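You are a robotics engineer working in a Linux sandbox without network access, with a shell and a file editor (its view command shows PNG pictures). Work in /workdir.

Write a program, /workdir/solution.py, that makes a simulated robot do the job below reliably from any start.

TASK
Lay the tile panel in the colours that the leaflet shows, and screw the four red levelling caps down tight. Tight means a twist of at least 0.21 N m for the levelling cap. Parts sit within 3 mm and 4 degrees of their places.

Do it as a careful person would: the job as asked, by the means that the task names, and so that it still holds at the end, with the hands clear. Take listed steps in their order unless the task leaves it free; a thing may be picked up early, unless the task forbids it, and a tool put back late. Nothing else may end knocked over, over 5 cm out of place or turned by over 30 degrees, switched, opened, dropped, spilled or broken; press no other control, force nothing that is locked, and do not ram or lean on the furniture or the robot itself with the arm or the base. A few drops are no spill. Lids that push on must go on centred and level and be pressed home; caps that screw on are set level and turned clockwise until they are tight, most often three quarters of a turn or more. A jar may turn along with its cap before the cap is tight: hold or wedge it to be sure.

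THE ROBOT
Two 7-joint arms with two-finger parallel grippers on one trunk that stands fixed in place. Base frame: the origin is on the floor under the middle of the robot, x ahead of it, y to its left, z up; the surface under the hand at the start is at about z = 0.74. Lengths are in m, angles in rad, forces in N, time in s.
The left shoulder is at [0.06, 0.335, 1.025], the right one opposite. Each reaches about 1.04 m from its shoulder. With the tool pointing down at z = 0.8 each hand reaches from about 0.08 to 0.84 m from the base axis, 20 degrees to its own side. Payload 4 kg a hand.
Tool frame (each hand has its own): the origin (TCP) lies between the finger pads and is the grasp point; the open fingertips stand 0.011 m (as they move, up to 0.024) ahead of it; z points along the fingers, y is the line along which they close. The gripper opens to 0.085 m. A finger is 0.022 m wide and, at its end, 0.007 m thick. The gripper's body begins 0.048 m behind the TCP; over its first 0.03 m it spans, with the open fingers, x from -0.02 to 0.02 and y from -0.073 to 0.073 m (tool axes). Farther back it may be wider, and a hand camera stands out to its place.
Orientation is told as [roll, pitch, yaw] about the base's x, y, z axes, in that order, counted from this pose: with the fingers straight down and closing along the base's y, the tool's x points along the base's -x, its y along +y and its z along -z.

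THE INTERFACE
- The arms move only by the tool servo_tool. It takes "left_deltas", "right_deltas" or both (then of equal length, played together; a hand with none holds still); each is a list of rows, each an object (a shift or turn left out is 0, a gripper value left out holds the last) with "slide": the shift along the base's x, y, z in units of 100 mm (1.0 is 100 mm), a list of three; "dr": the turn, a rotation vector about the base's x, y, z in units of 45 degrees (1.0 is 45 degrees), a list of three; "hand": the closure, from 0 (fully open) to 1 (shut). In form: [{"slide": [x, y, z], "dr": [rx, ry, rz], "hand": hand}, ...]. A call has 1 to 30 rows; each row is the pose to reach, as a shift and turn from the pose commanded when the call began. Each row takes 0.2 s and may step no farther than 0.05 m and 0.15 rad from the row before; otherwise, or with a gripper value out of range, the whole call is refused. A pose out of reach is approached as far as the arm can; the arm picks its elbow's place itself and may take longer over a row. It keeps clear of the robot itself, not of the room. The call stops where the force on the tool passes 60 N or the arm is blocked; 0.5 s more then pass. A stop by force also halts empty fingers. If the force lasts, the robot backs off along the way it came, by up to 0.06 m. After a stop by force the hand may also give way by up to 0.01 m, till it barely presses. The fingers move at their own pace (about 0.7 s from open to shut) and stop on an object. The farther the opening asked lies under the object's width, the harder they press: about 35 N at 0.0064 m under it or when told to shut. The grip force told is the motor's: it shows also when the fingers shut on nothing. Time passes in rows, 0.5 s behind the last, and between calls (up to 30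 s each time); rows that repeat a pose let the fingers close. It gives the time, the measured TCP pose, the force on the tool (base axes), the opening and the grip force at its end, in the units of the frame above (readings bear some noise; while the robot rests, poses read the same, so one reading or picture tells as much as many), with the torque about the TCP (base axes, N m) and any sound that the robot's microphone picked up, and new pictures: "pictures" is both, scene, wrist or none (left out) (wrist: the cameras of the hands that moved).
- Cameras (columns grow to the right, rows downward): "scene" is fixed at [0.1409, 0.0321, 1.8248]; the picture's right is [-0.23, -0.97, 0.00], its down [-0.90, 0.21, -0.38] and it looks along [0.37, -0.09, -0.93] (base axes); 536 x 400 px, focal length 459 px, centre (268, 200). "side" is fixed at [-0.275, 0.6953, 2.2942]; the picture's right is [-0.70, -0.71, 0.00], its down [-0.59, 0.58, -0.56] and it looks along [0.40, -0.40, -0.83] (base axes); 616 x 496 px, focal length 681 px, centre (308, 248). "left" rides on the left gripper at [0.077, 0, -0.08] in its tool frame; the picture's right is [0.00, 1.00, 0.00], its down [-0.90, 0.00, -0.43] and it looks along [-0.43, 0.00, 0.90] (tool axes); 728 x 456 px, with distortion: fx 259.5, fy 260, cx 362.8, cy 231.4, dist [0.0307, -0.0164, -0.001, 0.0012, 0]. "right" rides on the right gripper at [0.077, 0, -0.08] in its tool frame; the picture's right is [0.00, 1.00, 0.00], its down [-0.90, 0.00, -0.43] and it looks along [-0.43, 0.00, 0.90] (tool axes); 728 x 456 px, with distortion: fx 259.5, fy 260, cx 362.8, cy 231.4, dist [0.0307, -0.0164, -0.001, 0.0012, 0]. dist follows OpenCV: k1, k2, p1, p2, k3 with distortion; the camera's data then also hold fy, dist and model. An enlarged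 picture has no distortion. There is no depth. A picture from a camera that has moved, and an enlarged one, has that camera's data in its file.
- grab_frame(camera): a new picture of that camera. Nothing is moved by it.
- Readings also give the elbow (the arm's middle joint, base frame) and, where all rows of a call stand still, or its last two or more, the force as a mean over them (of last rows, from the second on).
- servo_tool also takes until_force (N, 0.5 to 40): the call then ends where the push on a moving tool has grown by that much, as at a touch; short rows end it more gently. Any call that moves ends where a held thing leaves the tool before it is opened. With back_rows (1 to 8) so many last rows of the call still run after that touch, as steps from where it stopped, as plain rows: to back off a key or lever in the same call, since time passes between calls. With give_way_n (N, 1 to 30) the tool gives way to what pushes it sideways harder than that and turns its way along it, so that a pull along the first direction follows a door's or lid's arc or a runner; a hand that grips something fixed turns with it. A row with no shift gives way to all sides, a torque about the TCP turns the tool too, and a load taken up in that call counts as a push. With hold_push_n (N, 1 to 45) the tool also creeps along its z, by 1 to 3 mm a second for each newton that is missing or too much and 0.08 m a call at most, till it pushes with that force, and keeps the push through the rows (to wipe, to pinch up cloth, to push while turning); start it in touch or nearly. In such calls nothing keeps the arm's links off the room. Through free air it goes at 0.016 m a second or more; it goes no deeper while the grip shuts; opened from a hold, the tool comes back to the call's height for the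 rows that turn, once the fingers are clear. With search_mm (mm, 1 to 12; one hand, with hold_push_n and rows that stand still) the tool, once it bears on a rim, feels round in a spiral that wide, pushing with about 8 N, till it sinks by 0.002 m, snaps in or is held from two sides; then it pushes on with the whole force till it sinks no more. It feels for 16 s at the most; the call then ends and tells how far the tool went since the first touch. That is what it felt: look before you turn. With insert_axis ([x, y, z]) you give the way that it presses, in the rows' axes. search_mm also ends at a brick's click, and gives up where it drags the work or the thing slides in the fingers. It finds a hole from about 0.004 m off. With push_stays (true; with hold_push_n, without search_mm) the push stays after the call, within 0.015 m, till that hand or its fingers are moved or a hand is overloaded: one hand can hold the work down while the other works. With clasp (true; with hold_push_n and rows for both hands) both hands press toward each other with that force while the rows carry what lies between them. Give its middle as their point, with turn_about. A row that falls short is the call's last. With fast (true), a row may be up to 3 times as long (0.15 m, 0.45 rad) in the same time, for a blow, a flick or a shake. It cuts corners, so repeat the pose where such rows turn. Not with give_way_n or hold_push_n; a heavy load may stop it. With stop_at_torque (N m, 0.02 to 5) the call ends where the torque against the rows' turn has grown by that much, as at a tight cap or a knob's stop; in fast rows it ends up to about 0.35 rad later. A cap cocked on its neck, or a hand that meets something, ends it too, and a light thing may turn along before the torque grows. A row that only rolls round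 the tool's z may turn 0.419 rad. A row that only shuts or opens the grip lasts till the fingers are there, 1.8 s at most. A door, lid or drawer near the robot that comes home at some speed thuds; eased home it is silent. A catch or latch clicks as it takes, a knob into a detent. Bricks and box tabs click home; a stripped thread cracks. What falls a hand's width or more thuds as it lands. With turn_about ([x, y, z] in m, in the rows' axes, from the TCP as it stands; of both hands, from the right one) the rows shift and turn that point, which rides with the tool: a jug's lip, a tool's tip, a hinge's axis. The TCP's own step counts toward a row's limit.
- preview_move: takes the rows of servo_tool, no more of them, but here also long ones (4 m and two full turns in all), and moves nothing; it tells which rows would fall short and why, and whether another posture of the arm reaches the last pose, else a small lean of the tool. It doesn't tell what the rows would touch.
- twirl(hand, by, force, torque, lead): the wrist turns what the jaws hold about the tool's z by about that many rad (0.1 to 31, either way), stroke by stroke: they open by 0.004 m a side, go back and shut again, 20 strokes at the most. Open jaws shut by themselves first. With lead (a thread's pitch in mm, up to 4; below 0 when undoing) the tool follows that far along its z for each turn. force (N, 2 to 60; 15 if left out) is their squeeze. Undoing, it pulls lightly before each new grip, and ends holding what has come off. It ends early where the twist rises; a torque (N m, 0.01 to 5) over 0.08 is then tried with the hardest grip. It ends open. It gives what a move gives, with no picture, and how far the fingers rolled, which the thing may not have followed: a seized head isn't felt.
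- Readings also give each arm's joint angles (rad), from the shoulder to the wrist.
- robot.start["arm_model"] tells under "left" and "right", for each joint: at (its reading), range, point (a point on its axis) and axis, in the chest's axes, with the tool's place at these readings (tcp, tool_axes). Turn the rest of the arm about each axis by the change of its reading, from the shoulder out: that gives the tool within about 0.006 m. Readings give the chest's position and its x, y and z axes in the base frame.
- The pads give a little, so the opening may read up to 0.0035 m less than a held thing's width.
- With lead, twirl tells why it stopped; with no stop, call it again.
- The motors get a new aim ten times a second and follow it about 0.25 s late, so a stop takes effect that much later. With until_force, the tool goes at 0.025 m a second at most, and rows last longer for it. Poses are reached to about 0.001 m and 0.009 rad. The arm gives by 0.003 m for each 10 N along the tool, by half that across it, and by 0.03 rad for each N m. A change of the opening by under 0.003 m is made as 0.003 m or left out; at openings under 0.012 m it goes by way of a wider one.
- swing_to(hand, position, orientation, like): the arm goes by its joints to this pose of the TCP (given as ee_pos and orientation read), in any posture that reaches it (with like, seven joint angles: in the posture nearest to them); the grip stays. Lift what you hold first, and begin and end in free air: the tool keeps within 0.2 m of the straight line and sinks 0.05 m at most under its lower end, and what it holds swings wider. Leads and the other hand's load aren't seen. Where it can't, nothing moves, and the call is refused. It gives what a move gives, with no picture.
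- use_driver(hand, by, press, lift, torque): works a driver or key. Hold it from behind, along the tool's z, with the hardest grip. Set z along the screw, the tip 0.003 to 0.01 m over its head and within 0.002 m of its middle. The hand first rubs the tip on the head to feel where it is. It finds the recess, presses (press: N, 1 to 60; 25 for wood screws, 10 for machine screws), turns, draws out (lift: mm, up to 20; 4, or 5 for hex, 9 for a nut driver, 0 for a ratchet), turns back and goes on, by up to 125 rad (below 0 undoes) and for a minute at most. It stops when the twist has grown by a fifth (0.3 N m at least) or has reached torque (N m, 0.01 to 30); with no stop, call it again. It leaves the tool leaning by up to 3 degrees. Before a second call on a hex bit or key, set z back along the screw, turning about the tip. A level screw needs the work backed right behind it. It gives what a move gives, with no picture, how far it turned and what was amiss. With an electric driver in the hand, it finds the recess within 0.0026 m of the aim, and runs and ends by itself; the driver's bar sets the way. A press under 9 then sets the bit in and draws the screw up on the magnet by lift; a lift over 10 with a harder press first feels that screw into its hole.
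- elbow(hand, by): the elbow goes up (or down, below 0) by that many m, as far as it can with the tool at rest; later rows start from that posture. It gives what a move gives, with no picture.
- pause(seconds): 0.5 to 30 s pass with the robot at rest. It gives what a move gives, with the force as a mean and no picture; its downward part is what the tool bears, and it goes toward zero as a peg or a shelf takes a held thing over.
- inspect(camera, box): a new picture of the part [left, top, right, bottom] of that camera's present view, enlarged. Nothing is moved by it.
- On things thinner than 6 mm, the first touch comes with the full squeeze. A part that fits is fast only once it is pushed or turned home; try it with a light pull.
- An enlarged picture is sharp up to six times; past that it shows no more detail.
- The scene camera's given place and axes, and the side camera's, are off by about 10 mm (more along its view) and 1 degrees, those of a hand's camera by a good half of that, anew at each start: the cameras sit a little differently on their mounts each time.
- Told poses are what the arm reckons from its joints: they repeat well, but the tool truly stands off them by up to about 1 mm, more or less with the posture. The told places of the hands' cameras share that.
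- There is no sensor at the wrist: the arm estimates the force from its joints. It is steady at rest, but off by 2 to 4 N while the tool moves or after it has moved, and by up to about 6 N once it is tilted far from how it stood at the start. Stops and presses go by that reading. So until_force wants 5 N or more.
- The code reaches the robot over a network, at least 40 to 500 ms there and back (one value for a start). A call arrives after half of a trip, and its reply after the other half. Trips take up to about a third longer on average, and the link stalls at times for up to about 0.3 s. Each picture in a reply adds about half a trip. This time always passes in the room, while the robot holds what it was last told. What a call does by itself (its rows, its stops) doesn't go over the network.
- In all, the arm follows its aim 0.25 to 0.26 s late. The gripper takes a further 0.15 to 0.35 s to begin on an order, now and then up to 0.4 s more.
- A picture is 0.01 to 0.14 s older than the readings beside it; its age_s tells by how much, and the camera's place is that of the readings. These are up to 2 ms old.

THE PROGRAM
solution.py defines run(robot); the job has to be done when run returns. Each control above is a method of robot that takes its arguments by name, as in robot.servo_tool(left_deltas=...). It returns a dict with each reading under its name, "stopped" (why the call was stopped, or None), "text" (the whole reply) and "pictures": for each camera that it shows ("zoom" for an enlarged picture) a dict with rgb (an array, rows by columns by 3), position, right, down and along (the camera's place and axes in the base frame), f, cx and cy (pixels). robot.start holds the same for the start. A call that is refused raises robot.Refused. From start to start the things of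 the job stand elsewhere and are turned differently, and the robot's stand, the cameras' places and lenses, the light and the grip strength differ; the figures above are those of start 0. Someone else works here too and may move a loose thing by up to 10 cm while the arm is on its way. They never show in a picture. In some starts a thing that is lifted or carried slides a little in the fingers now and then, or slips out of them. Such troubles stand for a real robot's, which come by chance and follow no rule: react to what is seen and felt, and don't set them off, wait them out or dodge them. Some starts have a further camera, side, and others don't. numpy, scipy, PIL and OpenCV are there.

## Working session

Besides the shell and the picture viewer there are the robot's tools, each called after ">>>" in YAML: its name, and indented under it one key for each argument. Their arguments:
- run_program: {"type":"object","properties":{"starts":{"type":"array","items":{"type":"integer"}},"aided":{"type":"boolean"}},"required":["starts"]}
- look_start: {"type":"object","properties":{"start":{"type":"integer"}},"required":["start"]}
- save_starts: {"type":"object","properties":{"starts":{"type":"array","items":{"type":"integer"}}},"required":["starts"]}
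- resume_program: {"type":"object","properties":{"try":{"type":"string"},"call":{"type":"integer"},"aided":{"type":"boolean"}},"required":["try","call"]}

Start 0 reads:
clock: 0.0
left_ee_pos: [0.4398, 0.1328, 1.0759]
left_orientation: [-0.002, 0.0, 0.0]
left_force: [0.0, 0.0, 0.0]
left_torque: [0.0, 0.0, 0.0]
left_gripper_width: 0.0851
left_grip_force: 0.0
left_joint angles: [-0.04, 0.372, -0.761, 1.41, 0.253, 1.459, 2.428]
left_elbow: [0.2078, 0.343, 1.4189]
right_ee_pos: [0.4486, -0.3069, 1.0936]
right_orientation: [0.0, 0.0, -0.002]
right_force: [0.0, 0.0, 0.0]
right_torque: [0.0, 0.0, 0.0]
right_gripper_width: 0.0851
right_grip_force: 0.0
right_joint angles: [-0.824, 0.527, -1.456, 1.473, 0.524, 1.597, 2.543]
right_elbow: [0.192, -0.4889, 1.3919]
chest position: [0.0002, 0.0002, 1.0248]
chest axes: [[1.0, -0.0002, 0.0], [0.0002, 1.0, 0.0], [0.0, 0.0, 1.0]]
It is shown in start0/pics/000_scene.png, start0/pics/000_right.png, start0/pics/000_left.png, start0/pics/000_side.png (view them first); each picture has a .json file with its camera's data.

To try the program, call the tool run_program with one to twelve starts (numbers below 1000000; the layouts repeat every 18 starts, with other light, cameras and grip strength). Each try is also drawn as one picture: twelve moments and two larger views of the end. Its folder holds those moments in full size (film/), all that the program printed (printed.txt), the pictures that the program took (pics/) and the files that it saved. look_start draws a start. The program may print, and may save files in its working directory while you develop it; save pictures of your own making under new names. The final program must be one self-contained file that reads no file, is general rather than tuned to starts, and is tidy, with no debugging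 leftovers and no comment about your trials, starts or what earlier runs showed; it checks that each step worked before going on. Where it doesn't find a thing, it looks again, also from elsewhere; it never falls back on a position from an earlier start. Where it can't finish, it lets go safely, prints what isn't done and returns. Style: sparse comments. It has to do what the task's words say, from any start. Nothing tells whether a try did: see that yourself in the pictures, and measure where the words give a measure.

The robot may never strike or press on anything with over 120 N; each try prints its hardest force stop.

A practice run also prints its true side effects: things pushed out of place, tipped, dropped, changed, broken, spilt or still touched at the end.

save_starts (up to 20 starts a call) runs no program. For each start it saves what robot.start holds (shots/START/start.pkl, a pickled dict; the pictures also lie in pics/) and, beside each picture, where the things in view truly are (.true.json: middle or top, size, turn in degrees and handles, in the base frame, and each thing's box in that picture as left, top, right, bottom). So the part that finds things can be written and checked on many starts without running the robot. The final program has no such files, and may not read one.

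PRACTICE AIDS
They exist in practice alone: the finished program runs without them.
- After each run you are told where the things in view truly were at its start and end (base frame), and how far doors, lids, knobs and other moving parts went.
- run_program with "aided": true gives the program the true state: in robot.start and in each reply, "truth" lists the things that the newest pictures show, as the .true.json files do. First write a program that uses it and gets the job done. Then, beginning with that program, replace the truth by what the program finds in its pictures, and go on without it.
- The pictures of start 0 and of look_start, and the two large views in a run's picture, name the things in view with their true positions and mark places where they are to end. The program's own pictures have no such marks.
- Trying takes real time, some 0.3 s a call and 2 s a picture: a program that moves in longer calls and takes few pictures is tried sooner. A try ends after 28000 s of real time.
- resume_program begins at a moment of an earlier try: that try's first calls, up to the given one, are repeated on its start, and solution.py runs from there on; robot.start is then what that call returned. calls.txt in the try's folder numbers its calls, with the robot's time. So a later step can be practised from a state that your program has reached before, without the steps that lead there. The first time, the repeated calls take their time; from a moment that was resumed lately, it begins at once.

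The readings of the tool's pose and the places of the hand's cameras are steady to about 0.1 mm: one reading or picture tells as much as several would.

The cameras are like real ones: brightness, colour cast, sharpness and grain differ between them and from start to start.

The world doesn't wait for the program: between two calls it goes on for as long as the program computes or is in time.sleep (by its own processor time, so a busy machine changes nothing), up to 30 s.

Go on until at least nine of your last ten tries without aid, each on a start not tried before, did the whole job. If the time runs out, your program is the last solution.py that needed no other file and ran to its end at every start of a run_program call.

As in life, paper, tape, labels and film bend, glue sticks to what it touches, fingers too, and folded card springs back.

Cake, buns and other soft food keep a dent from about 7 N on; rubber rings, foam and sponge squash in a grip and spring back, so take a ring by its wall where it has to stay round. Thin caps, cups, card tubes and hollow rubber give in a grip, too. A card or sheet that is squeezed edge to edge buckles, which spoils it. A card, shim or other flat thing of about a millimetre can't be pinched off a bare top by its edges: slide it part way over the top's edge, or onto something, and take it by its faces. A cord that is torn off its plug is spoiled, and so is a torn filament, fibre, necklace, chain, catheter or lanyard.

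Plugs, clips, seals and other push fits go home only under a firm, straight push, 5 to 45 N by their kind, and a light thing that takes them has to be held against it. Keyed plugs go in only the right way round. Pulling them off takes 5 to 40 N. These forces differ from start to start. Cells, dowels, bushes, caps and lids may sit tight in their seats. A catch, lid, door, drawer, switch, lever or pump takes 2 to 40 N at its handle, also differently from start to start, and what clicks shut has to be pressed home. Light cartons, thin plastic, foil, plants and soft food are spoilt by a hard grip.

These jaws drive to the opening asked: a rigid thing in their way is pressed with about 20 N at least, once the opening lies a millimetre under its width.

```bash
cd /workdir; ls -laR . | head -60; cat start0/pics/*.json | head -150; nproc; free -g; python3 -V
```

```text
.:
total 16
drwxr-xr-x  4 agent agent 4096 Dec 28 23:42 .
drwxr-xr-x 22 root  root  4096 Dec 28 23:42 ..
drwxr-xr-x  2 agent agent 4096 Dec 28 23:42 pics
drwxr-xr-x  3 agent agent 4096 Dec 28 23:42 start0

./pics:
total 8
drwxr-xr-x 2 agent agent 4096 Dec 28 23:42 .
drwxr-xr-x 4 agent agent 4096 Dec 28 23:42 ..

./start0:
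total 12
drwxr-xr-x 3 agent agent 4096 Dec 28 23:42 .
drwxr-xr-x 4 agent agent 4096 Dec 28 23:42 ..
drwxr-xr-x 2 agent agent 4096 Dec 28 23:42 pics

./start0/pics:
total 1648
drwxr-xr-x 2 agent agent   4096 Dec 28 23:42 .
drwxr-xr-x 3 agent agent   4096 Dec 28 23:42 ..
-rw-r--r-- 1 agent agent    274 Jan  1  1970 000_left.json
-rw-r--r-- 1 agent agent 424561 Jan  1  1970 000_left.png
-rw-r--r-- 1 agent agent    269 Jan  1  1970 000_right.json
-rw-r--r-- 1 agent agent 401927 Jan  1  1970 000_right.png
-rw-r--r-- 1 agent agent    198 Jan  1  1970 000_scene.json
-rw-r--r-- 1 agent agent 349641 Jan  1  1970 000_scene.png
-rw-r--r-- 1 agent agent    197 Jan  1  1970 000_side.json
-rw-r--r-- 1 agent agent 477016 Jan  1  1970 000_side.png
{"position": [0.3629, 0.1342, 1.1557], "right": [0.0007, 1.0, -0.0005], "down": [0.9032, -0.0004, 0.4293], "along": [0.4293, -0.0007, -0.9032], "f": 259.5, "cx": 362.8, "cy": 231.4, "fy": 260.0, "dist": [0.0307, -0.0164, -0.001, 0.0012, 0], "model": "radial", "age_s": 0.07}{"position": [0.3708, -0.3069, 1.1736], "right": [0.0007, 1.0, 0.0009], "down": [0.9029, -0.001, 0.43], "along": [0.43, 0.0006, -0.9029], "f": 259.5, "cx": 362.8, "cy": 231.4, "fy": 260.0, "dist": [0.0307, -0.0164, -0.001, 0.0012, 0], "model": "radial", "age_s": 0.095}{"position": [0.1409, 0.0321, 1.8248], "right": [-0.2285, -0.9735, 0.0], "down": [-0.901, 0.2115, -0.3789], "along": [0.3689, -0.0866, -0.9254], "f": 459.4, "cx": 268.0, "cy": 200.0, "age_s": 0.084}{"position": [-0.275, 0.6953, 2.2942], "right": [-0.7032, -0.711, 0.0], "down": [-0.5872, 0.5807, -0.5639], "along": [0.4009, -0.3965, -0.8258], "f": 681.4, "cx": 308.0, "cy": 248.0, "age_s": 0.08}2
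               total        used        free      shared  buff/cache   available
Mem:               3           0           3           0           0           3
Swap:              0           0           0
Python 3.13.15
```

View /workdir/start0/pics/000_scene.png

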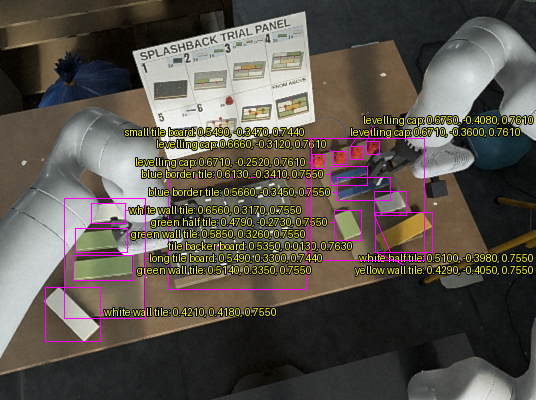

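View /workdir/start0/pics/000_right.png

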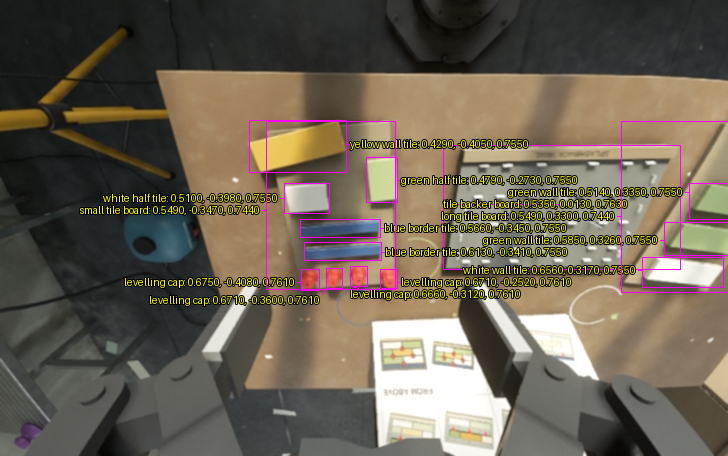

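View /workdir/start0/pics/000_left.png

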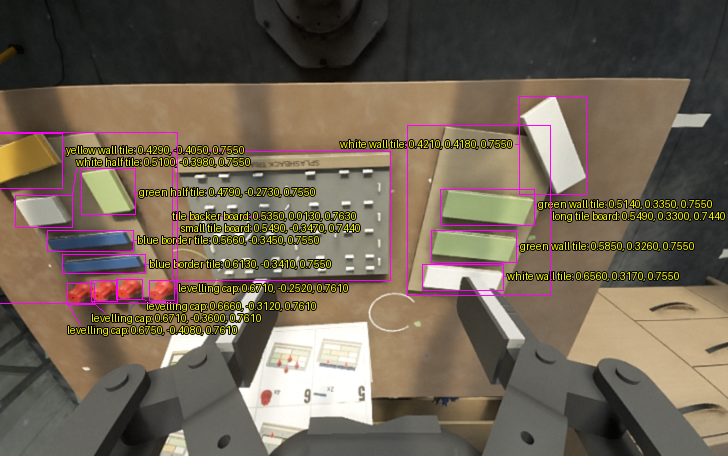

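View /workdir/start0/pics/000_side.png

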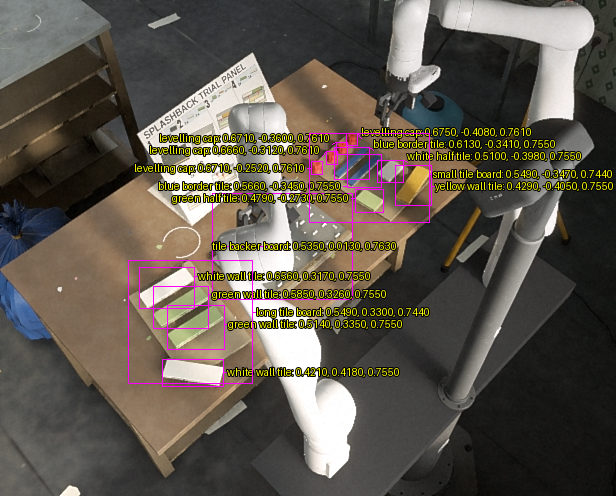

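>>> save_starts:
  starts: [0,1,2,3,4,5,6,7,8,9,10,11,12,13,14,15,16,17]

```text
shots/0: start.pkl, pics/000_scene.true.json, pics/000_right.true.json, pics/000_left.true.json, pics/000_side.true.json
shots/1: start.pkl, pics/000_scene.true.json, pics/000_right.true.json, pics/000_left.true.json, pics/000_side.true.json
shots/2: start.pkl, pics/000_scene.true.json, pics/000_right.true.json, pics/000_left.true.json, pics/000_side.true.json
shots/3: start.pkl, pics/000_scene.true.json, pics/000_right.true.json, pics/000_left.true.json, pics/000_side.true.json
shots/4: start.pkl, pics/000_scene.true.json, pics/000_right.true.json, pics/000_left.true.json, pics/000_side.true.json
shots/5: start.pkl, pics/000_scene.true.json, pics/000_right.true.json, pics/000_left.true.json, pics/000_side.true.json
shots/6: start.pkl, pics/000_scene.true.json, pics/000_right.true.json, pics/000_left.true.json, pics/000_side.true.json
shots/7: start.pkl, pics/000_scene.true.json, pics/000_right.true.json, pics/000_left.true.json, pics/000_side.true.json
shots/8: start.pkl, pics/000_scene.true.json, pics/000_right.true.json, pics/000_left.true.json, pics/000_side.true.json
shots/9: start.pkl, pics/000_scene.true.json, pics/000_right.true.json, pics/000_left.true.json, pics/000_side.true.json
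shots/10: start.pkl, pics/000_scene.true.json, pics/000_right.true.json, pics/000_left.true.json, pics/000_side.true.json
shots/11: start.pkl, pics/000_scene.true.json, pics/000_right.true.json, pics/000_left.true.json, pics/000_side.true.json
shots/12: start.pkl, pics/000_scene.true.json, pics/000_right.true.json, pics/000_left.true.json, pics/000_side.true.json
shots/13: start.pkl, pics/000_scene.true.json, pics/000_right.true.json, pics/000_left.true.json, pics/000_side.true.json
shots/14: start.pkl, pics/000_scene.true.json, pics/000_right.true.json, pics/000_left.true.json, pics/000_side.true.json
shots/15: start.pkl, pics/000_scene.true.json, pics/000_right.true.json, pics/000_left.true.json, pics/000_side.true.json
shots/16: start.pkl, pics/000_scene.true.json, pics/000_right.true.json, pics/000_left.true.json, pics/000_side.true.json
shots/17: start.pkl, pics/000_scene.true.json, pics/000_right.true.json, pics/000_left.true.json, pics/000_side.true.json
```

```bash
cd /workdir; ls -R shots | head -40; ls pics | head; cat shots/0/pics/*scene*.true.json 2>/dev/null
```

```text
shots:
0
1
10
11
12
13
14
15
16
17
2
3
4
5
6
7
8
9

shots/0:
pics
start.pkl

shots/0/pics:
000_left.json
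000_left.png
000_left.true.json
000_right.json
000_right.png
000_right.true.json
000_scene.json
000_scene.png
000_scene.true.json
000_side.json
000_side.png
000_side.true.json

shots/1:
pics
{"time_s": 0.0, "things": [{"name": "tile backer board", "centre": [0.535, 0.013, 0.763], "size": [0.324, 0.216, 0.047], "yaw": -89.0, "tilt": 0, "foot_top_z": [0.74, 0.787], "box": [168, 177, 306, 289]}, {"name": "green wall tile", "centre": [0.514, 0.335, 0.755], "size": [0.14, 0.045, 0.012], "yaw": -97.0, "tilt": 0, "foot_top_z": [0.749, 0.761], "box": [73, 255, 133, 280]}, {"name": "white wall tile", "centre": [0.656, 0.317, 0.755], "size": [0.14, 0.045, 0.012], "yaw": -97.0, "tilt": 0, "foot_top_z": [0.749, 0.761], "box": [91, 203, 125, 223]}, {"name": "white half tile", "centre": [0.51, -0.398, 0.755], "size": [0.068, 0.045, 0.012], "yaw": -85.0, "tilt": 0, "foot_top_z": [0.749, 0.761], "box": [374, 191, 406, 215]}, {"name": "yellow wall tile", "centre": [0.429, -0.405, 0.755], "size": [0.14, 0.045, 0.012], "yaw": 104.0, "tilt": 0, "foot_top_z": [0.749, 0.761], "box": [375, 212, 432, 252]}, {"name": "green half tile", "centre": [0.479, -0.273, 0.755], "size": [0.068, 0.045, 0.012], "yaw": 7.0, "tilt": 0, "foot_top_z": [0.749, 0.761], "box": [334, 210, 361, 240]}, {"name": "white wall tile", "centre": [0.421, 0.418, 0.755], "size": [0.14, 0.045, 0.012], "yaw": -144.0, "tilt": 0, "foot_top_z": [0.749, 0.761], "box": [45, 287, 100, 341]}, {"name": "green wall tile", "centre": [0.585, 0.326, 0.755], "size": [0.14, 0.045, 0.012], "yaw": -97.0, "tilt": 0, "foot_top_z": [0.749, 0.761], "box": [75, 228, 127, 252]}, {"name": "blue border tile", "centre": [0.566, -0.345, 0.755], "size": [0.14, 0.02, 0.012], "yaw": -85.0, "tilt": 0, "foot_top_z": [0.749, 0.761], "box": [337, 177, 390, 200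]}, {"name": "blue border tile", "centre": [0.613, -0.341, 0.755], "size": [0.14, 0.02, 0.012], "yaw": -85.0, "tilt": 0, "foot_top_z": [0.749, 0.761], "box": [330, 166, 367, 185]}, {"name": "levelling cap", "centre": [0.671, -0.252, 0.761], "size": [0.033, 0.033, 0.025], "yaw": 24.0, "tilt": 0, "foot_top_z": [0.749, 0.774], "box": [312, 154, 324, 168]}, {"name": "levelling cap", "centre": [0.666, -0.312, 0.761], "size": [0.033, 0.033, 0.025], "yaw": -85.0, "tilt": 0, "foot_top_z": [0.749, 0.774], "box": [333, 151, 346, 164]}, {"name": "levelling cap", "centre": [0.671, -0.36, 0.761], "size": [0.033, 0.033, 0.025], "yaw": -85.0, "tilt": 0, "foot_top_z": [0.749, 0.774], "box": [350, 146, 362, 159]}, {"name": "levelling cap", "centre": [0.675, -0.408, 0.761], "size": [0.033, 0.033, 0.025], "yaw": -85.0, "tilt": 0, "foot_top_z": [0.749, 0.774], "box": [366, 141, 379, 154]}, {"name": "small tile board", "centre": [0.549, -0.347, 0.744], "size": [0.19, 0.3, 0.009], "yaw": -85.0, "tilt": 0, "foot_top_z": [0.74, 0.749], "box": [311, 138, 424, 260]}, {"name": "long tile board", "centre": [0.549, 0.33, 0.744], "size": [0.19, 0.3, 0.009], "yaw": -97.0, "tilt": 0, "foot_top_z": [0.74, 0.749], "box": [64, 198, 145, 318]}]}
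```

```bash
cd /workdir; cat > tl.py <<'E'
import json,glob,pickle,sys
for s in range(18):
    d={}
    for f in sorted(glob.glob(f'shots/{s}/pics/*.true.json')):
        for t in json.load(open(f))['things']:
            d[(t['name'],tuple(t['centre']))]=t
    st=pickle.load(open(f'shots/{s}/start.pkl','rb'))
    print('==',s,list(st['pictures']),st['left_ee_pos'],st['right_ee_pos'], st['chest position'])
    for k in sorted(d):
        t=d[k];print('   ',t['name'],t['centre'],t['size'],t['yaw'],t['tilt'],t['foot_top_z'])
E
python3 tl.py > tl.txt; head -130 tl.txt; python3 -c "
import pickle
st=pickle.load(open('shots/0/start.pkl','rb'))
for k,v in st.items():
    if k!='pictures': print(k,':',v)
print({k:{a:(b if a!='rgb' else b.shape) for a,b in v.items()} for k,v in st['pictures'].items()})
"
```

```text
== 0 ['scene', 'right', 'left', 'side'] [0.4398, 0.1328, 1.0759] [0.4486, -0.3069, 1.0936] [0.0002, 0.0002, 1.0248]
    blue border tile [0.566, -0.345, 0.755] [0.14, 0.02, 0.012] -85.0 0 [0.749, 0.761]
    blue border tile [0.613, -0.341, 0.755] [0.14, 0.02, 0.012] -85.0 0 [0.749, 0.761]
    green half tile [0.479, -0.273, 0.755] [0.068, 0.045, 0.012] 7.0 0 [0.749, 0.761]
    green wall tile [0.514, 0.335, 0.755] [0.14, 0.045, 0.012] -97.0 0 [0.749, 0.761]
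    green wall tile [0.585, 0.326, 0.755] [0.14, 0.045, 0.012] -97.0 0 [0.749, 0.761]
    levelling cap [0.666, -0.312, 0.761] [0.033, 0.033, 0.025] -85.0 0 [0.749, 0.774]
    levelling cap [0.671, -0.36, 0.761] [0.033, 0.033, 0.025] -85.0 0 [0.749, 0.774]
    levelling cap [0.671, -0.252, 0.761] [0.033, 0.033, 0.025] 24.0 0 [0.749, 0.774]
    levelling cap [0.675, -0.408, 0.761] [0.033, 0.033, 0.025] -85.0 0 [0.749, 0.774]
    long tile board [0.549, 0.33, 0.744] [0.19, 0.3, 0.009] -97.0 0 [0.74, 0.749]
    small tile board [0.549, -0.347, 0.744] [0.19, 0.3, 0.009] -85.0 0 [0.74, 0.749]
    tile backer board [0.535, 0.013, 0.763] [0.324, 0.216, 0.047] -89.0 0 [0.74, 0.787]
    white half tile [0.51, -0.398, 0.755] [0.068, 0.045, 0.012] -85.0 0 [0.749, 0.761]
    white wall tile [0.421, 0.418, 0.755] [0.14, 0.045, 0.012] -144.0 0 [0.749, 0.761]
    white wall tile [0.656, 0.317, 0.755] [0.14, 0.045, 0.012] -97.0 0 [0.749, 0.761]
    yellow wall tile [0.429, -0.405, 0.755] [0.14, 0.045, 0.012] 104.0 0 [0.749, 0.761]
== 1 ['scene', 'right', 'left', 'side'] [0.5217, 0.1524, 1.0136] [0.5117, -0.3625, 1.0045] [-0.0, -0.0, 1.0248]
    blue border tile [0.541, -0.35, 0.755] [0.14, 0.02, 0.012] 84.0 0 [0.749, 0.761]
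    blue border tile [0.595, -0.28, 0.755] [0.14, 0.02, 0.012] -98.0 0 [0.749, 0.761]
    green half tile [0.496, -0.217, 0.755] [0.068, 0.045, 0.012] -98.0 0 [0.749, 0.761]
    green wall tile [0.515, 0.378, 0.755] [0.14, 0.045, 0.012] -96.0 0 [0.749, 0.761]
    green wall tile [0.587, 0.371, 0.755] [0.14, 0.045, 0.012] -96.0 0 [0.749, 0.761]
    levelling cap [0.639, -0.36, 0.761] [0.033, 0.033, 0.025] -98.0 0 [0.749, 0.774]
    levelling cap [0.646, -0.312, 0.761] [0.033, 0.033, 0.025] -98.0 0 [0.749, 0.774]
    levelling cap [0.653, -0.265, 0.761] [0.033, 0.033, 0.025] -98.0 0 [0.749, 0.774]
    levelling cap [0.656, -0.195, 0.761] [0.033, 0.033, 0.025] -152.0 0 [0.749, 0.774]
    long tile board [0.551, 0.375, 0.744] [0.19, 0.3, 0.009] -96.0 0 [0.74, 0.749]
    small tile board [0.531, -0.271, 0.744] [0.19, 0.3, 0.009] -98.0 0 [0.74, 0.749]
    tile backer board [0.543, 0.08, 0.763] [0.324, 0.216, 0.047] 167.0 0 [0.74, 0.787]
    white half tile [0.482, -0.312, 0.755] [0.068, 0.045, 0.012] -98.0 0 [0.749, 0.761]
    white wall tile [0.417, 0.328, 0.755] [0.14, 0.045, 0.012] -113.0 0 [0.749, 0.761]
    white wall tile [0.659, 0.364, 0.755] [0.14, 0.045, 0.012] -96.0 0 [0.749, 0.761]
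    yellow wall tile [0.417, -0.254, 0.755] [0.14, 0.045, 0.012] -98.0 0 [0.749, 0.761]
== 2 ['scene', 'right', 'left', 'side'] [0.4961, 0.2213, 1.0526] [0.4882, -0.3145, 0.9877] [-0.0001, 0.0002, 1.0247]
    blue border tile [0.575, -0.228, 0.755] [0.14, 0.02, 0.012] -90.0 0 [0.749, 0.761]
    blue border tile [0.632, -0.306, 0.755] [0.14, 0.02, 0.012] 89.0 0 [0.749, 0.761]
    green half tile [0.515, -0.181, 0.755] [0.068, 0.045, 0.012] -90.0 0 [0.749, 0.761]
    green wall tile [0.504, 0.42, 0.755] [0.14, 0.045, 0.012] -90.0 0 [0.749, 0.761]
    green wall tile [0.576, 0.42, 0.755] [0.14, 0.045, 0.012] -90.0 0 [0.749, 0.761]
    levelling cap [0.62, -0.171, 0.761] [0.033, 0.033, 0.025] -176.0 0 [0.749, 0.774]
    levelling cap [0.678, -0.299, 0.761] [0.033, 0.033, 0.025] -90.0 0 [0.749, 0.774]
    levelling cap [0.678, -0.251, 0.761] [0.033, 0.033, 0.025] -90.0 0 [0.749, 0.774]
    levelling cap [0.678, -0.203, 0.761] [0.033, 0.033, 0.025] -90.0 0 [0.749, 0.774]
    long tile board [0.54, 0.42, 0.744] [0.19, 0.3, 0.009] -90.0 0 [0.74, 0.749]
    small tile board [0.558, -0.228, 0.744] [0.19, 0.3, 0.009] -90.0 0 [0.74, 0.749]
    tile backer board [0.57, 0.098, 0.763] [0.324, 0.216, 0.047] -61.0 0 [0.74, 0.787]
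    white half tile [0.515, -0.277, 0.755] [0.068, 0.045, 0.012] -90.0 0 [0.749, 0.761]
    white wall tile [0.406, 0.388, 0.755] [0.14, 0.045, 0.012] -116.0 0 [0.749, 0.761]
    white wall tile [0.674, 0.479, 0.755] [0.14, 0.045, 0.012] 79.0 0 [0.749, 0.761]
    yellow wall tile [0.448, -0.248, 0.755] [0.14, 0.045, 0.012] 88.0 0 [0.749, 0.761]
== 3 ['scene', 'right', 'left', 'side'] [0.5112, 0.183, 1.0325] [0.4272, -0.1706, 1.0677] [0.0, -0.0001, 1.0248]
    blue border tile [0.653, -0.242, 0.755] [0.14, 0.02, 0.012] -93.0 0 [0.749, 0.761]
    blue border tile [0.7, -0.244, 0.755] [0.14, 0.02, 0.012] -93.0 0 [0.749, 0.761]
    green half tile [0.596, -0.19, 0.755] [0.068, 0.045, 0.012] -93.0 0 [0.749, 0.761]
    green wall tile [0.631, 0.453, 0.755] [0.14, 0.045, 0.012] -97.0 0 [0.749, 0.761]
    green wall tile [0.702, 0.444, 0.755] [0.14, 0.045, 0.012] -97.0 0 [0.749, 0.761]
    levelling cap [0.752, -0.319, 0.761] [0.033, 0.033, 0.025] -93.0 0 [0.749, 0.774]
    levelling cap [0.755, -0.271, 0.761] [0.033, 0.033, 0.025] -93.0 0 [0.749, 0.774]
    levelling cap [0.758, -0.224, 0.761] [0.033, 0.033, 0.025] -93.0 0 [0.749, 0.774]
    levelling cap [0.77, -0.157, 0.761] [0.033, 0.033, 0.025] -61.0 0 [0.749, 0.774]
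    long tile board [0.667, 0.448, 0.744] [0.19, 0.3, 0.009] -97.0 0 [0.74, 0.749]
    small tile board [0.636, -0.241, 0.744] [0.19, 0.3, 0.009] -93.0 0 [0.74, 0.749]
    tile backer board [0.598, 0.086, 0.763] [0.324, 0.216, 0.047] -82.0 0 [0.74, 0.787]
    white half tile [0.593, -0.261, 0.755] [0.068, 0.045, 0.012] 177.0 0 [0.749, 0.761]
    white wall tile [0.559, 0.462, 0.755] [0.14, 0.045, 0.012] -97.0 0 [0.749, 0.761]
    white wall tile [0.778, 0.503, 0.755] [0.14, 0.045, 0.012] 75.0 0 [0.749, 0.761]
    yellow wall tile [0.522, -0.234, 0.755] [0.14, 0.045, 0.012] -93.0 0 [0.749, 0.761]
== 4 ['scene', 'right', 'left', 'side'] [0.5216, 0.1528, 0.9894] [0.4679, -0.277, 1.0672] [-0.0, 0.0001, 1.0246]
    blue border tile [0.59, -0.341, 0.755] [0.14, 0.02, 0.012] -94.0 0 [0.749, 0.761]
    blue border tile [0.637, -0.345, 0.755] [0.14, 0.02, 0.012] -94.0 0 [0.749, 0.761]
    green half tile [0.533, -0.29, 0.755] [0.068, 0.045, 0.012] -94.0 0 [0.749, 0.761]
    green wall tile [0.56, 0.315, 0.755] [0.14, 0.045, 0.012] -98.0 0 [0.749, 0.761]
    green wall tile [0.631, 0.305, 0.755] [0.14, 0.045, 0.012] -98.0 0 [0.749, 0.761]
    levelling cap [0.678, -0.439, 0.761] [0.033, 0.033, 0.025] 43.0 0 [0.749, 0.774]
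    levelling cap [0.691, -0.372, 0.761] [0.033, 0.033, 0.025] -94.0 0 [0.749, 0.774]
    levelling cap [0.694, -0.324, 0.761] [0.033, 0.033, 0.025] -94.0 0 [0.749, 0.774]
    levelling cap [0.698, -0.277, 0.761] [0.033, 0.033, 0.025] -94.0 0 [0.749, 0.774]
    long tile board [0.595, 0.31, 0.744] [0.19, 0.3, 0.009] -98.0 0 [0.74, 0.749]
    small tile board [0.573, -0.34, 0.744] [0.19, 0.3, 0.009] -94.0 0 [0.74, 0.749]
    tile backer board [0.596, 0.007, 0.763] [0.324, 0.216, 0.047] -163.0 0 [0.74, 0.787]
    white half tile [0.527, -0.385, 0.755] [0.068, 0.045, 0.012] -94.0 0 [0.749, 0.761]
    white wall tile [0.488, 0.325, 0.755] [0.14, 0.045, 0.012] -98.0 0 [0.749, 0.761]
    white wall tile [0.729, 0.368, 0.755] [0.14, 0.045, 0.012] -112.0 0 [0.749, 0.761]
    yellow wall tile [0.458, -0.333, 0.755] [0.14, 0.045, 0.012] -94.0 0 [0.749, 0.761]
== 5 ['scene', 'right', 'left', 'side'] [0.5324, 0.1092, 1.003] [0.4699, -0.2737, 1.0375] [-0.0, 0.0002, 1.0248]
    blue border tile [0.607, -0.255, 0.755] [0.14, 0.02, 0.012] -84.0 0 [0.749, 0.761]
    blue border tile [0.662, -0.333, 0.755] [0.14, 0.02, 0.012] -88.0 0 [0.749, 0.761]
    green half tile [0.543, -0.213, 0.755] [0.068, 0.045, 0.012] -84.0 0 [0.749, 0.761]
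    green wall tile [0.559, 0.312, 0.755] [0.14, 0.045, 0.012] 106.0 0 [0.749, 0.761]
    green wall tile [0.625, 0.416, 0.755] [0.14, 0.045, 0.012] -78.0 0 [0.749, 0.761]
    levelling cap [0.702, -0.173, 0.761] [0.033, 0.033, 0.025] -84.0 0 [0.749, 0.774]
    levelling cap [0.707, -0.221, 0.761] [0.033, 0.033, 0.025] -84.0 0 [0.749, 0.774]
    levelling cap [0.712, -0.268, 0.761] [0.033, 0.033, 0.025] -84.0 0 [0.749, 0.774]
    levelling cap [0.728, -0.329, 0.761] [0.033, 0.033, 0.025] 140.0 0 [0.749, 0.774]
    long tile board [0.581, 0.393, 0.744] [0.19, 0.3, 0.009] -77.0 0 [0.74, 0.749]
    small tile board [0.59, -0.256, 0.744] [0.19, 0.3, 0.009] -84.0 0 [0.74, 0.749]
    tile backer board [0.579, 0.069, 0.763] [0.324, 0.216, 0.047] 174.0 0 [0.74, 0.787]
    white half tile [0.556, -0.343, 0.755] [0.068, 0.045, 0.012] -64.0 0 [0.749, 0.761]
    white wall tile [0.476, 0.368, 0.755] [0.14, 0.045, 0.012] -77.0 0 [0.749, 0.761]
    white wall tile [0.686, 0.418, 0.755] [0.14, 0.045, 0.012] -77.0 0 [0.749, 0.761]
    yellow wall tile [0.463, -0.324, 0.755] [0.14, 0.045, 0.012] -70.0 0 [0.749, 0.761]
== 6 ['scene', 'right', 'left', 'side'] [0.5404, 0.0558, 1.091] [0.4813, -0.4019, 1.06] [0.0001, 0.0001, 1.0247]
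    blue border tile [0.653, -0.358, 0.755] [0.14, 0.02, 0.012] -76.0 0 [0.749, 0.761]
    blue border tile [0.699, -0.347, 0.755] [0.14, 0.02, 0.012] -76.0 0 [0.749, 0.761]
    green half tile [0.584, -0.326, 0.755] [0.068, 0.045, 0.012] -76.0 0 [0.749, 0.761]
    green wall tile [0.62, 0.352, 0.755] [0.14, 0.045, 0.012] -104.0 0 [0.749, 0.761]
    green wall tile [0.69, 0.335, 0.755] [0.14, 0.045, 0.012] -104.0 0 [0.749, 0.761]
    levelling cap [0.73, -0.233, 0.759] [0.033, 0.033, 0.025] 167.0 30 [0.737, 0.781]
    levelling cap [0.748, -0.31, 0.761] [0.033, 0.033, 0.025] -76.0 0 [0.749, 0.774]
    levelling cap [0.755, -0.405, 0.761] [0.033, 0.033, 0.025] 14.0 0 [0.749, 0.774]
    levelling cap [0.759, -0.356, 0.761] [0.033, 0.033, 0.025] -76.0 0 [0.749, 0.774]
    small tile board [0.637, -0.362, 0.744] [0.19, 0.3, 0.009] -76.0 0 [0.74, 0.749]
    tile backer board [0.696, 0.007, 0.763] [0.324, 0.216, 0.047] -89.0 0 [0.74, 0.787]
    white half tile [0.607, -0.419, 0.755] [0.068, 0.045, 0.012] -76.0 0 [0.749, 0.761]
    white wall tile [0.511, 0.315, 0.755] [0.14, 0.045, 0.012] 92.0 0 [0.749, 0.761]
    white wall tile [0.779, 0.28, 0.755] [0.14, 0.045, 0.012] -121.0 0 [0.749, 0.761]
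    yellow wall tile [0.525, -0.389, 0.755] [0.14, 0.045, 0.012] -76.0 0 [0.749, 0.761]
== 7 ['scene', 'right', 'left', 'side'] [0.4899, 0.2352, 1.0658] [0.4315, -0.1606, 1.0581] [0.0001, -0.0002, 1.0248]
    blue border tile [0.654, -0.223, 0.755] [0.14, 0.02, 0.012] -89.0 0 [0.749, 0.761]
    blue border tile [0.701, -0.223, 0.755] [0.14, 0.02, 0.012] -89.0 0 [0.749, 0.761]
    green half tile [0.529, -0.163, 0.755] [0.068, 0.045, 0.012] 143.0 0 [0.749, 0.761]
    green wall tile [0.588, 0.462, 0.755] [0.14, 0.045, 0.012] -94.0 0 [0.749, 0.761]
    green wall tile [0.66, 0.457, 0.755] [0.14, 0.045, 0.012] -94.0 0 [0.749, 0.761]
    levelling cap [0.757, -0.246, 0.761] [0.033, 0.033, 0.025] -89.0 0 [0.749, 0.774]
    levelling cap [0.757, -0.198, 0.761] [0.033, 0.033, 0.025] -89.0 0 [0.749, 0.774]
    levelling cap [0.758, -0.294, 0.761] [0.033, 0.033, 0.025] -89.0 0 [0.749, 0.774]
    levelling cap [0.775, -0.13, 0.761] [0.033, 0.033, 0.025] -124.0 0 [0.749, 0.774]
    long tile board [0.624, 0.46, 0.744] [0.19, 0.3, 0.009] -94.0 0 [0.74, 0.749]
    small tile board [0.637, -0.224, 0.744] [0.19, 0.3, 0.009] -89.0 0 [0.74, 0.749]
stopped : None
text : clock: 0.0
left_ee_pos: [0.4398, 0.1328, 1.0759]
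left_orientation: [-0.002, 0.0, 0.0]
left_force: [0.0, 0.0, 0.0]
left_torque: [0.0, 0.0, 0.0]
left_gripper_width: 0.0851
left_grip_force: 0.0
left_joint angles: [-0.04, 0.372, -0.761, 1.41, 0.253, 1.459, 2.428]
left_elbow: [0.2078, 0.343, 1.4189]
right_ee_pos: [0.4486, -0.3069, 1.0936]
right_orientation: [0.0, 0.0, -0.002]
right_force: [0.0, 0.0, 0.0]
right_torque: [0.0, 0.0, 0.0]
right_gripper_width: 0.0851
right_grip_force: 0.0
right_joint angles: [-0.824, 0.527, -1.456, 1.473, 0.524, 1.597, 2.543]
right_elbow: [0.192, -0.4889, 1.3919]
chest position: [0.0002, 0.0002, 1.0248]
chest axes: [[1.0, -0.0002, 0.0], [0.0002, 1.0, 0.0], [0.0, 0.0, 1.0]]
clock : 0.0
left_ee_pos : [0.4398, 0.1328, 1.0759]
left_orientation : [-0.002, 0.0, 0.0]
left_force : [0.0, 0.0, 0.0]
left_torque : [0.0, 0.0, 0.0]
left_gripper_width : 0.0851
left_grip_force : 0.0
left_joint angles : [-0.04, 0.372, -0.761, 1.41, 0.253, 1.459, 2.428]
left_elbow : [0.2078, 0.343, 1.4189]
right_ee_pos : [0.4486, -0.3069, 1.0936]
right_orientation : [0.0, 0.0, -0.002]
right_force : [0.0, 0.0, 0.0]
right_torque : [0.0, 0.0, 0.0]
right_gripper_width : 0.0851
right_grip_force : 0.0
right_joint angles : [-0.824, 0.527, -1.456, 1.473, 0.524, 1.597, 2.543]
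right_elbow : [0.192, -0.4889, 1.3919]
chest position : [0.0002, 0.0002, 1.0248]
chest axes : [[1.0, -0.0002, 0.0], [0.0002, 1.0, 0.0], [0.0, 0.0, 1.0]]
arm_model : {'left': {'at': [-0.04067, 0.37106, -0.76166, 1.41058, 0.25342, 1.45944, 2.42775], 'range': [[-3.05433, 3.05433], [-2.19911, 2.19911], [-3.05433, 3.05433], [0.03491, 2.53073], [-3.05433, 3.05433], [-2.04204, 2.04204], [-3.05433, 3.05433]], 'point': [[0.06, 0.33, -0.1284], [0.0598, 0.3354, 0.0], [0.1358, 0.3448, 0.1961], [0.2081, 0.3432, 0.3937], [0.3607, 0.2027, 0.3723], [0.4401, 0.1336, 0.3606], [0.4399, 0.1332, 0.1931]], 'axis': [[0.0, 0.0, -1.0], [-0.0407, 0.9992, 0.0], [0.3624, 0.0148, 0.9319], [0.6131, 0.7493, -0.2503], [0.7508, -0.6512, -0.1105], [0.6551, 0.7555, -0.0011], [-0.0002, -0.0013, -1.0]], 'slides': [False, False, False, False, False, False, False], 'tcp': [0.4399, 0.133, 0.0511], 'tool_axes': [[-1.0, 0.0005, 0.0002], [0.0005, 1.0, -0.0013], [-0.0002, -0.0013, -1.0]]}, 'right': {'at': [-0.82327, 0.52726, -1.45491, 1.47271, 0.52377, 1.59698, 2.54277], 'range': [[-3.05433, 3.05433], [-2.19911, 2.19911], [-3.05433, 3.05433], [0.03491, 2.53073], [-3.05433, 3.05433], [-2.04204, 2.04204], [-3.05433, 3.05433]], 'point': [[0.06, -0.33, -0.1284], [0.0561, -0.3337, 0.0], [0.1233, -0.4156, 0.1818], [0.1921, -0.4887, 0.3668], [0.3611, -0.3669, 0.3756], [0.4485, -0.3071, 0.3784], [0.4485, -0.3069, 0.211]], 'axis': [[0.0, 0.0, 1.0], [0.7334, 0.6798, 0.0], [-0.3421, 0.369, -0.8642], [-0.4987, 0.7082, 0.4998], [-0.8261, -0.5629, -0.0268], [-0.5631, 0.8264, -0.0001], [-0.0005, -0.0002, 1.0]], 'slides': [False, False, False, False, False, False, False], 'tcp': [0.4486, -0.3069, 0.0689], 'tool_axes': [[-1.0, 0.0007, -0.0005], [0.0007, 1.0, 0.0002], [0.0005, 0.0002, -1.0]]}}
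{'scene': {'position': array([0.1409, 0.0321, 1.8248]), 'right': array([-0.2285, -0.9735,  0.    ]), 'down': array([-0.901 ,  0.2115, -0.3789]), 'along': array([ 0.3689, -0.0866, -0.9254]), 'f': 459.4, 'cx': 268.0, 'cy': 200.0, 'age_s': 0.084, 'rgb': (400, 536, 3)}, 'right': {'position': array([ 0.3708, -0.3069,  1.1736]), 'right': array([7.e-04, 1.e+00, 9.e-04]), 'down': array([ 0.9029, -0.001 ,  0.43  ]), 'along': array([ 4.300e-01,  6.000e-04, -9.029e-01]), 'f': 259.5, 'cx': 362.8, 'cy': 231.4, 'fy': 260.0, 'dist': array([ 0.0307, -0.0164, -0.001 ,  0.0012,  0.    ]), 'model': 'radial', 'age_s': 0.095, 'rgb': (456, 728, 3)}, 'left': {'position': array([0.3629, 0.1342, 1.1557]), 'right': array([ 7.e-04,  1.e+00, -5.e-04]), 'down': array([ 9.032e-01, -4.000e-04,  4.293e-01]), 'along': array([ 4.293e-01, -7.000e-04, -9.032e-01]), 'f': 259.5, 'cx': 362.8, 'cy': 231.4, 'fy': 260.0, 'dist': array([ 0.0307, -0.0164, -0.001 ,  0.0012,  0.    ]), 'model': 'radial', 'age_s': 0.07, 'rgb': (456, 728, 3)}, 'side': {'position': array([-0.275 ,  0.6953,  2.2942]), 'right': array([-0.7032, -0.711 ,  0.    ]), 'down': array([-0.5872,  0.5807, -0.5639]), 'along': array([ 0.4009, -0.3965, -0.8258]), 'f': 681.4, 'cx': 308.0, 'cy': 248.0, 'age_s': 0.08, 'rgb': (496, 616, 3)}}
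```

```bash
cd /workdir; mkdir -p v; python3 -c "
from PIL import Image
ims=[Image.open(f'shots/{s}/pics/000_scene.png') for s in range(18)]
print([i.size for i in ims])
for k in range(2):
    M=Image.new('RGB',(3*560,3*420))
    for i in range(9):
        M.paste(ims[k*9+i].resize((560,420)),((i%3)*560,(i//3)*420))
    M.save(f'v/scenes{k}.png')
"
```

```text
[(536, 400), (536, 400), (536, 400), (536, 400), (536, 400), (536, 400), (536, 400), (536, 400), (536, 400), (536, 400), (536, 400), (536, 400), (536, 400), (536, 400), (536, 400), (536, 400), (536, 400), (536, 400)]
```

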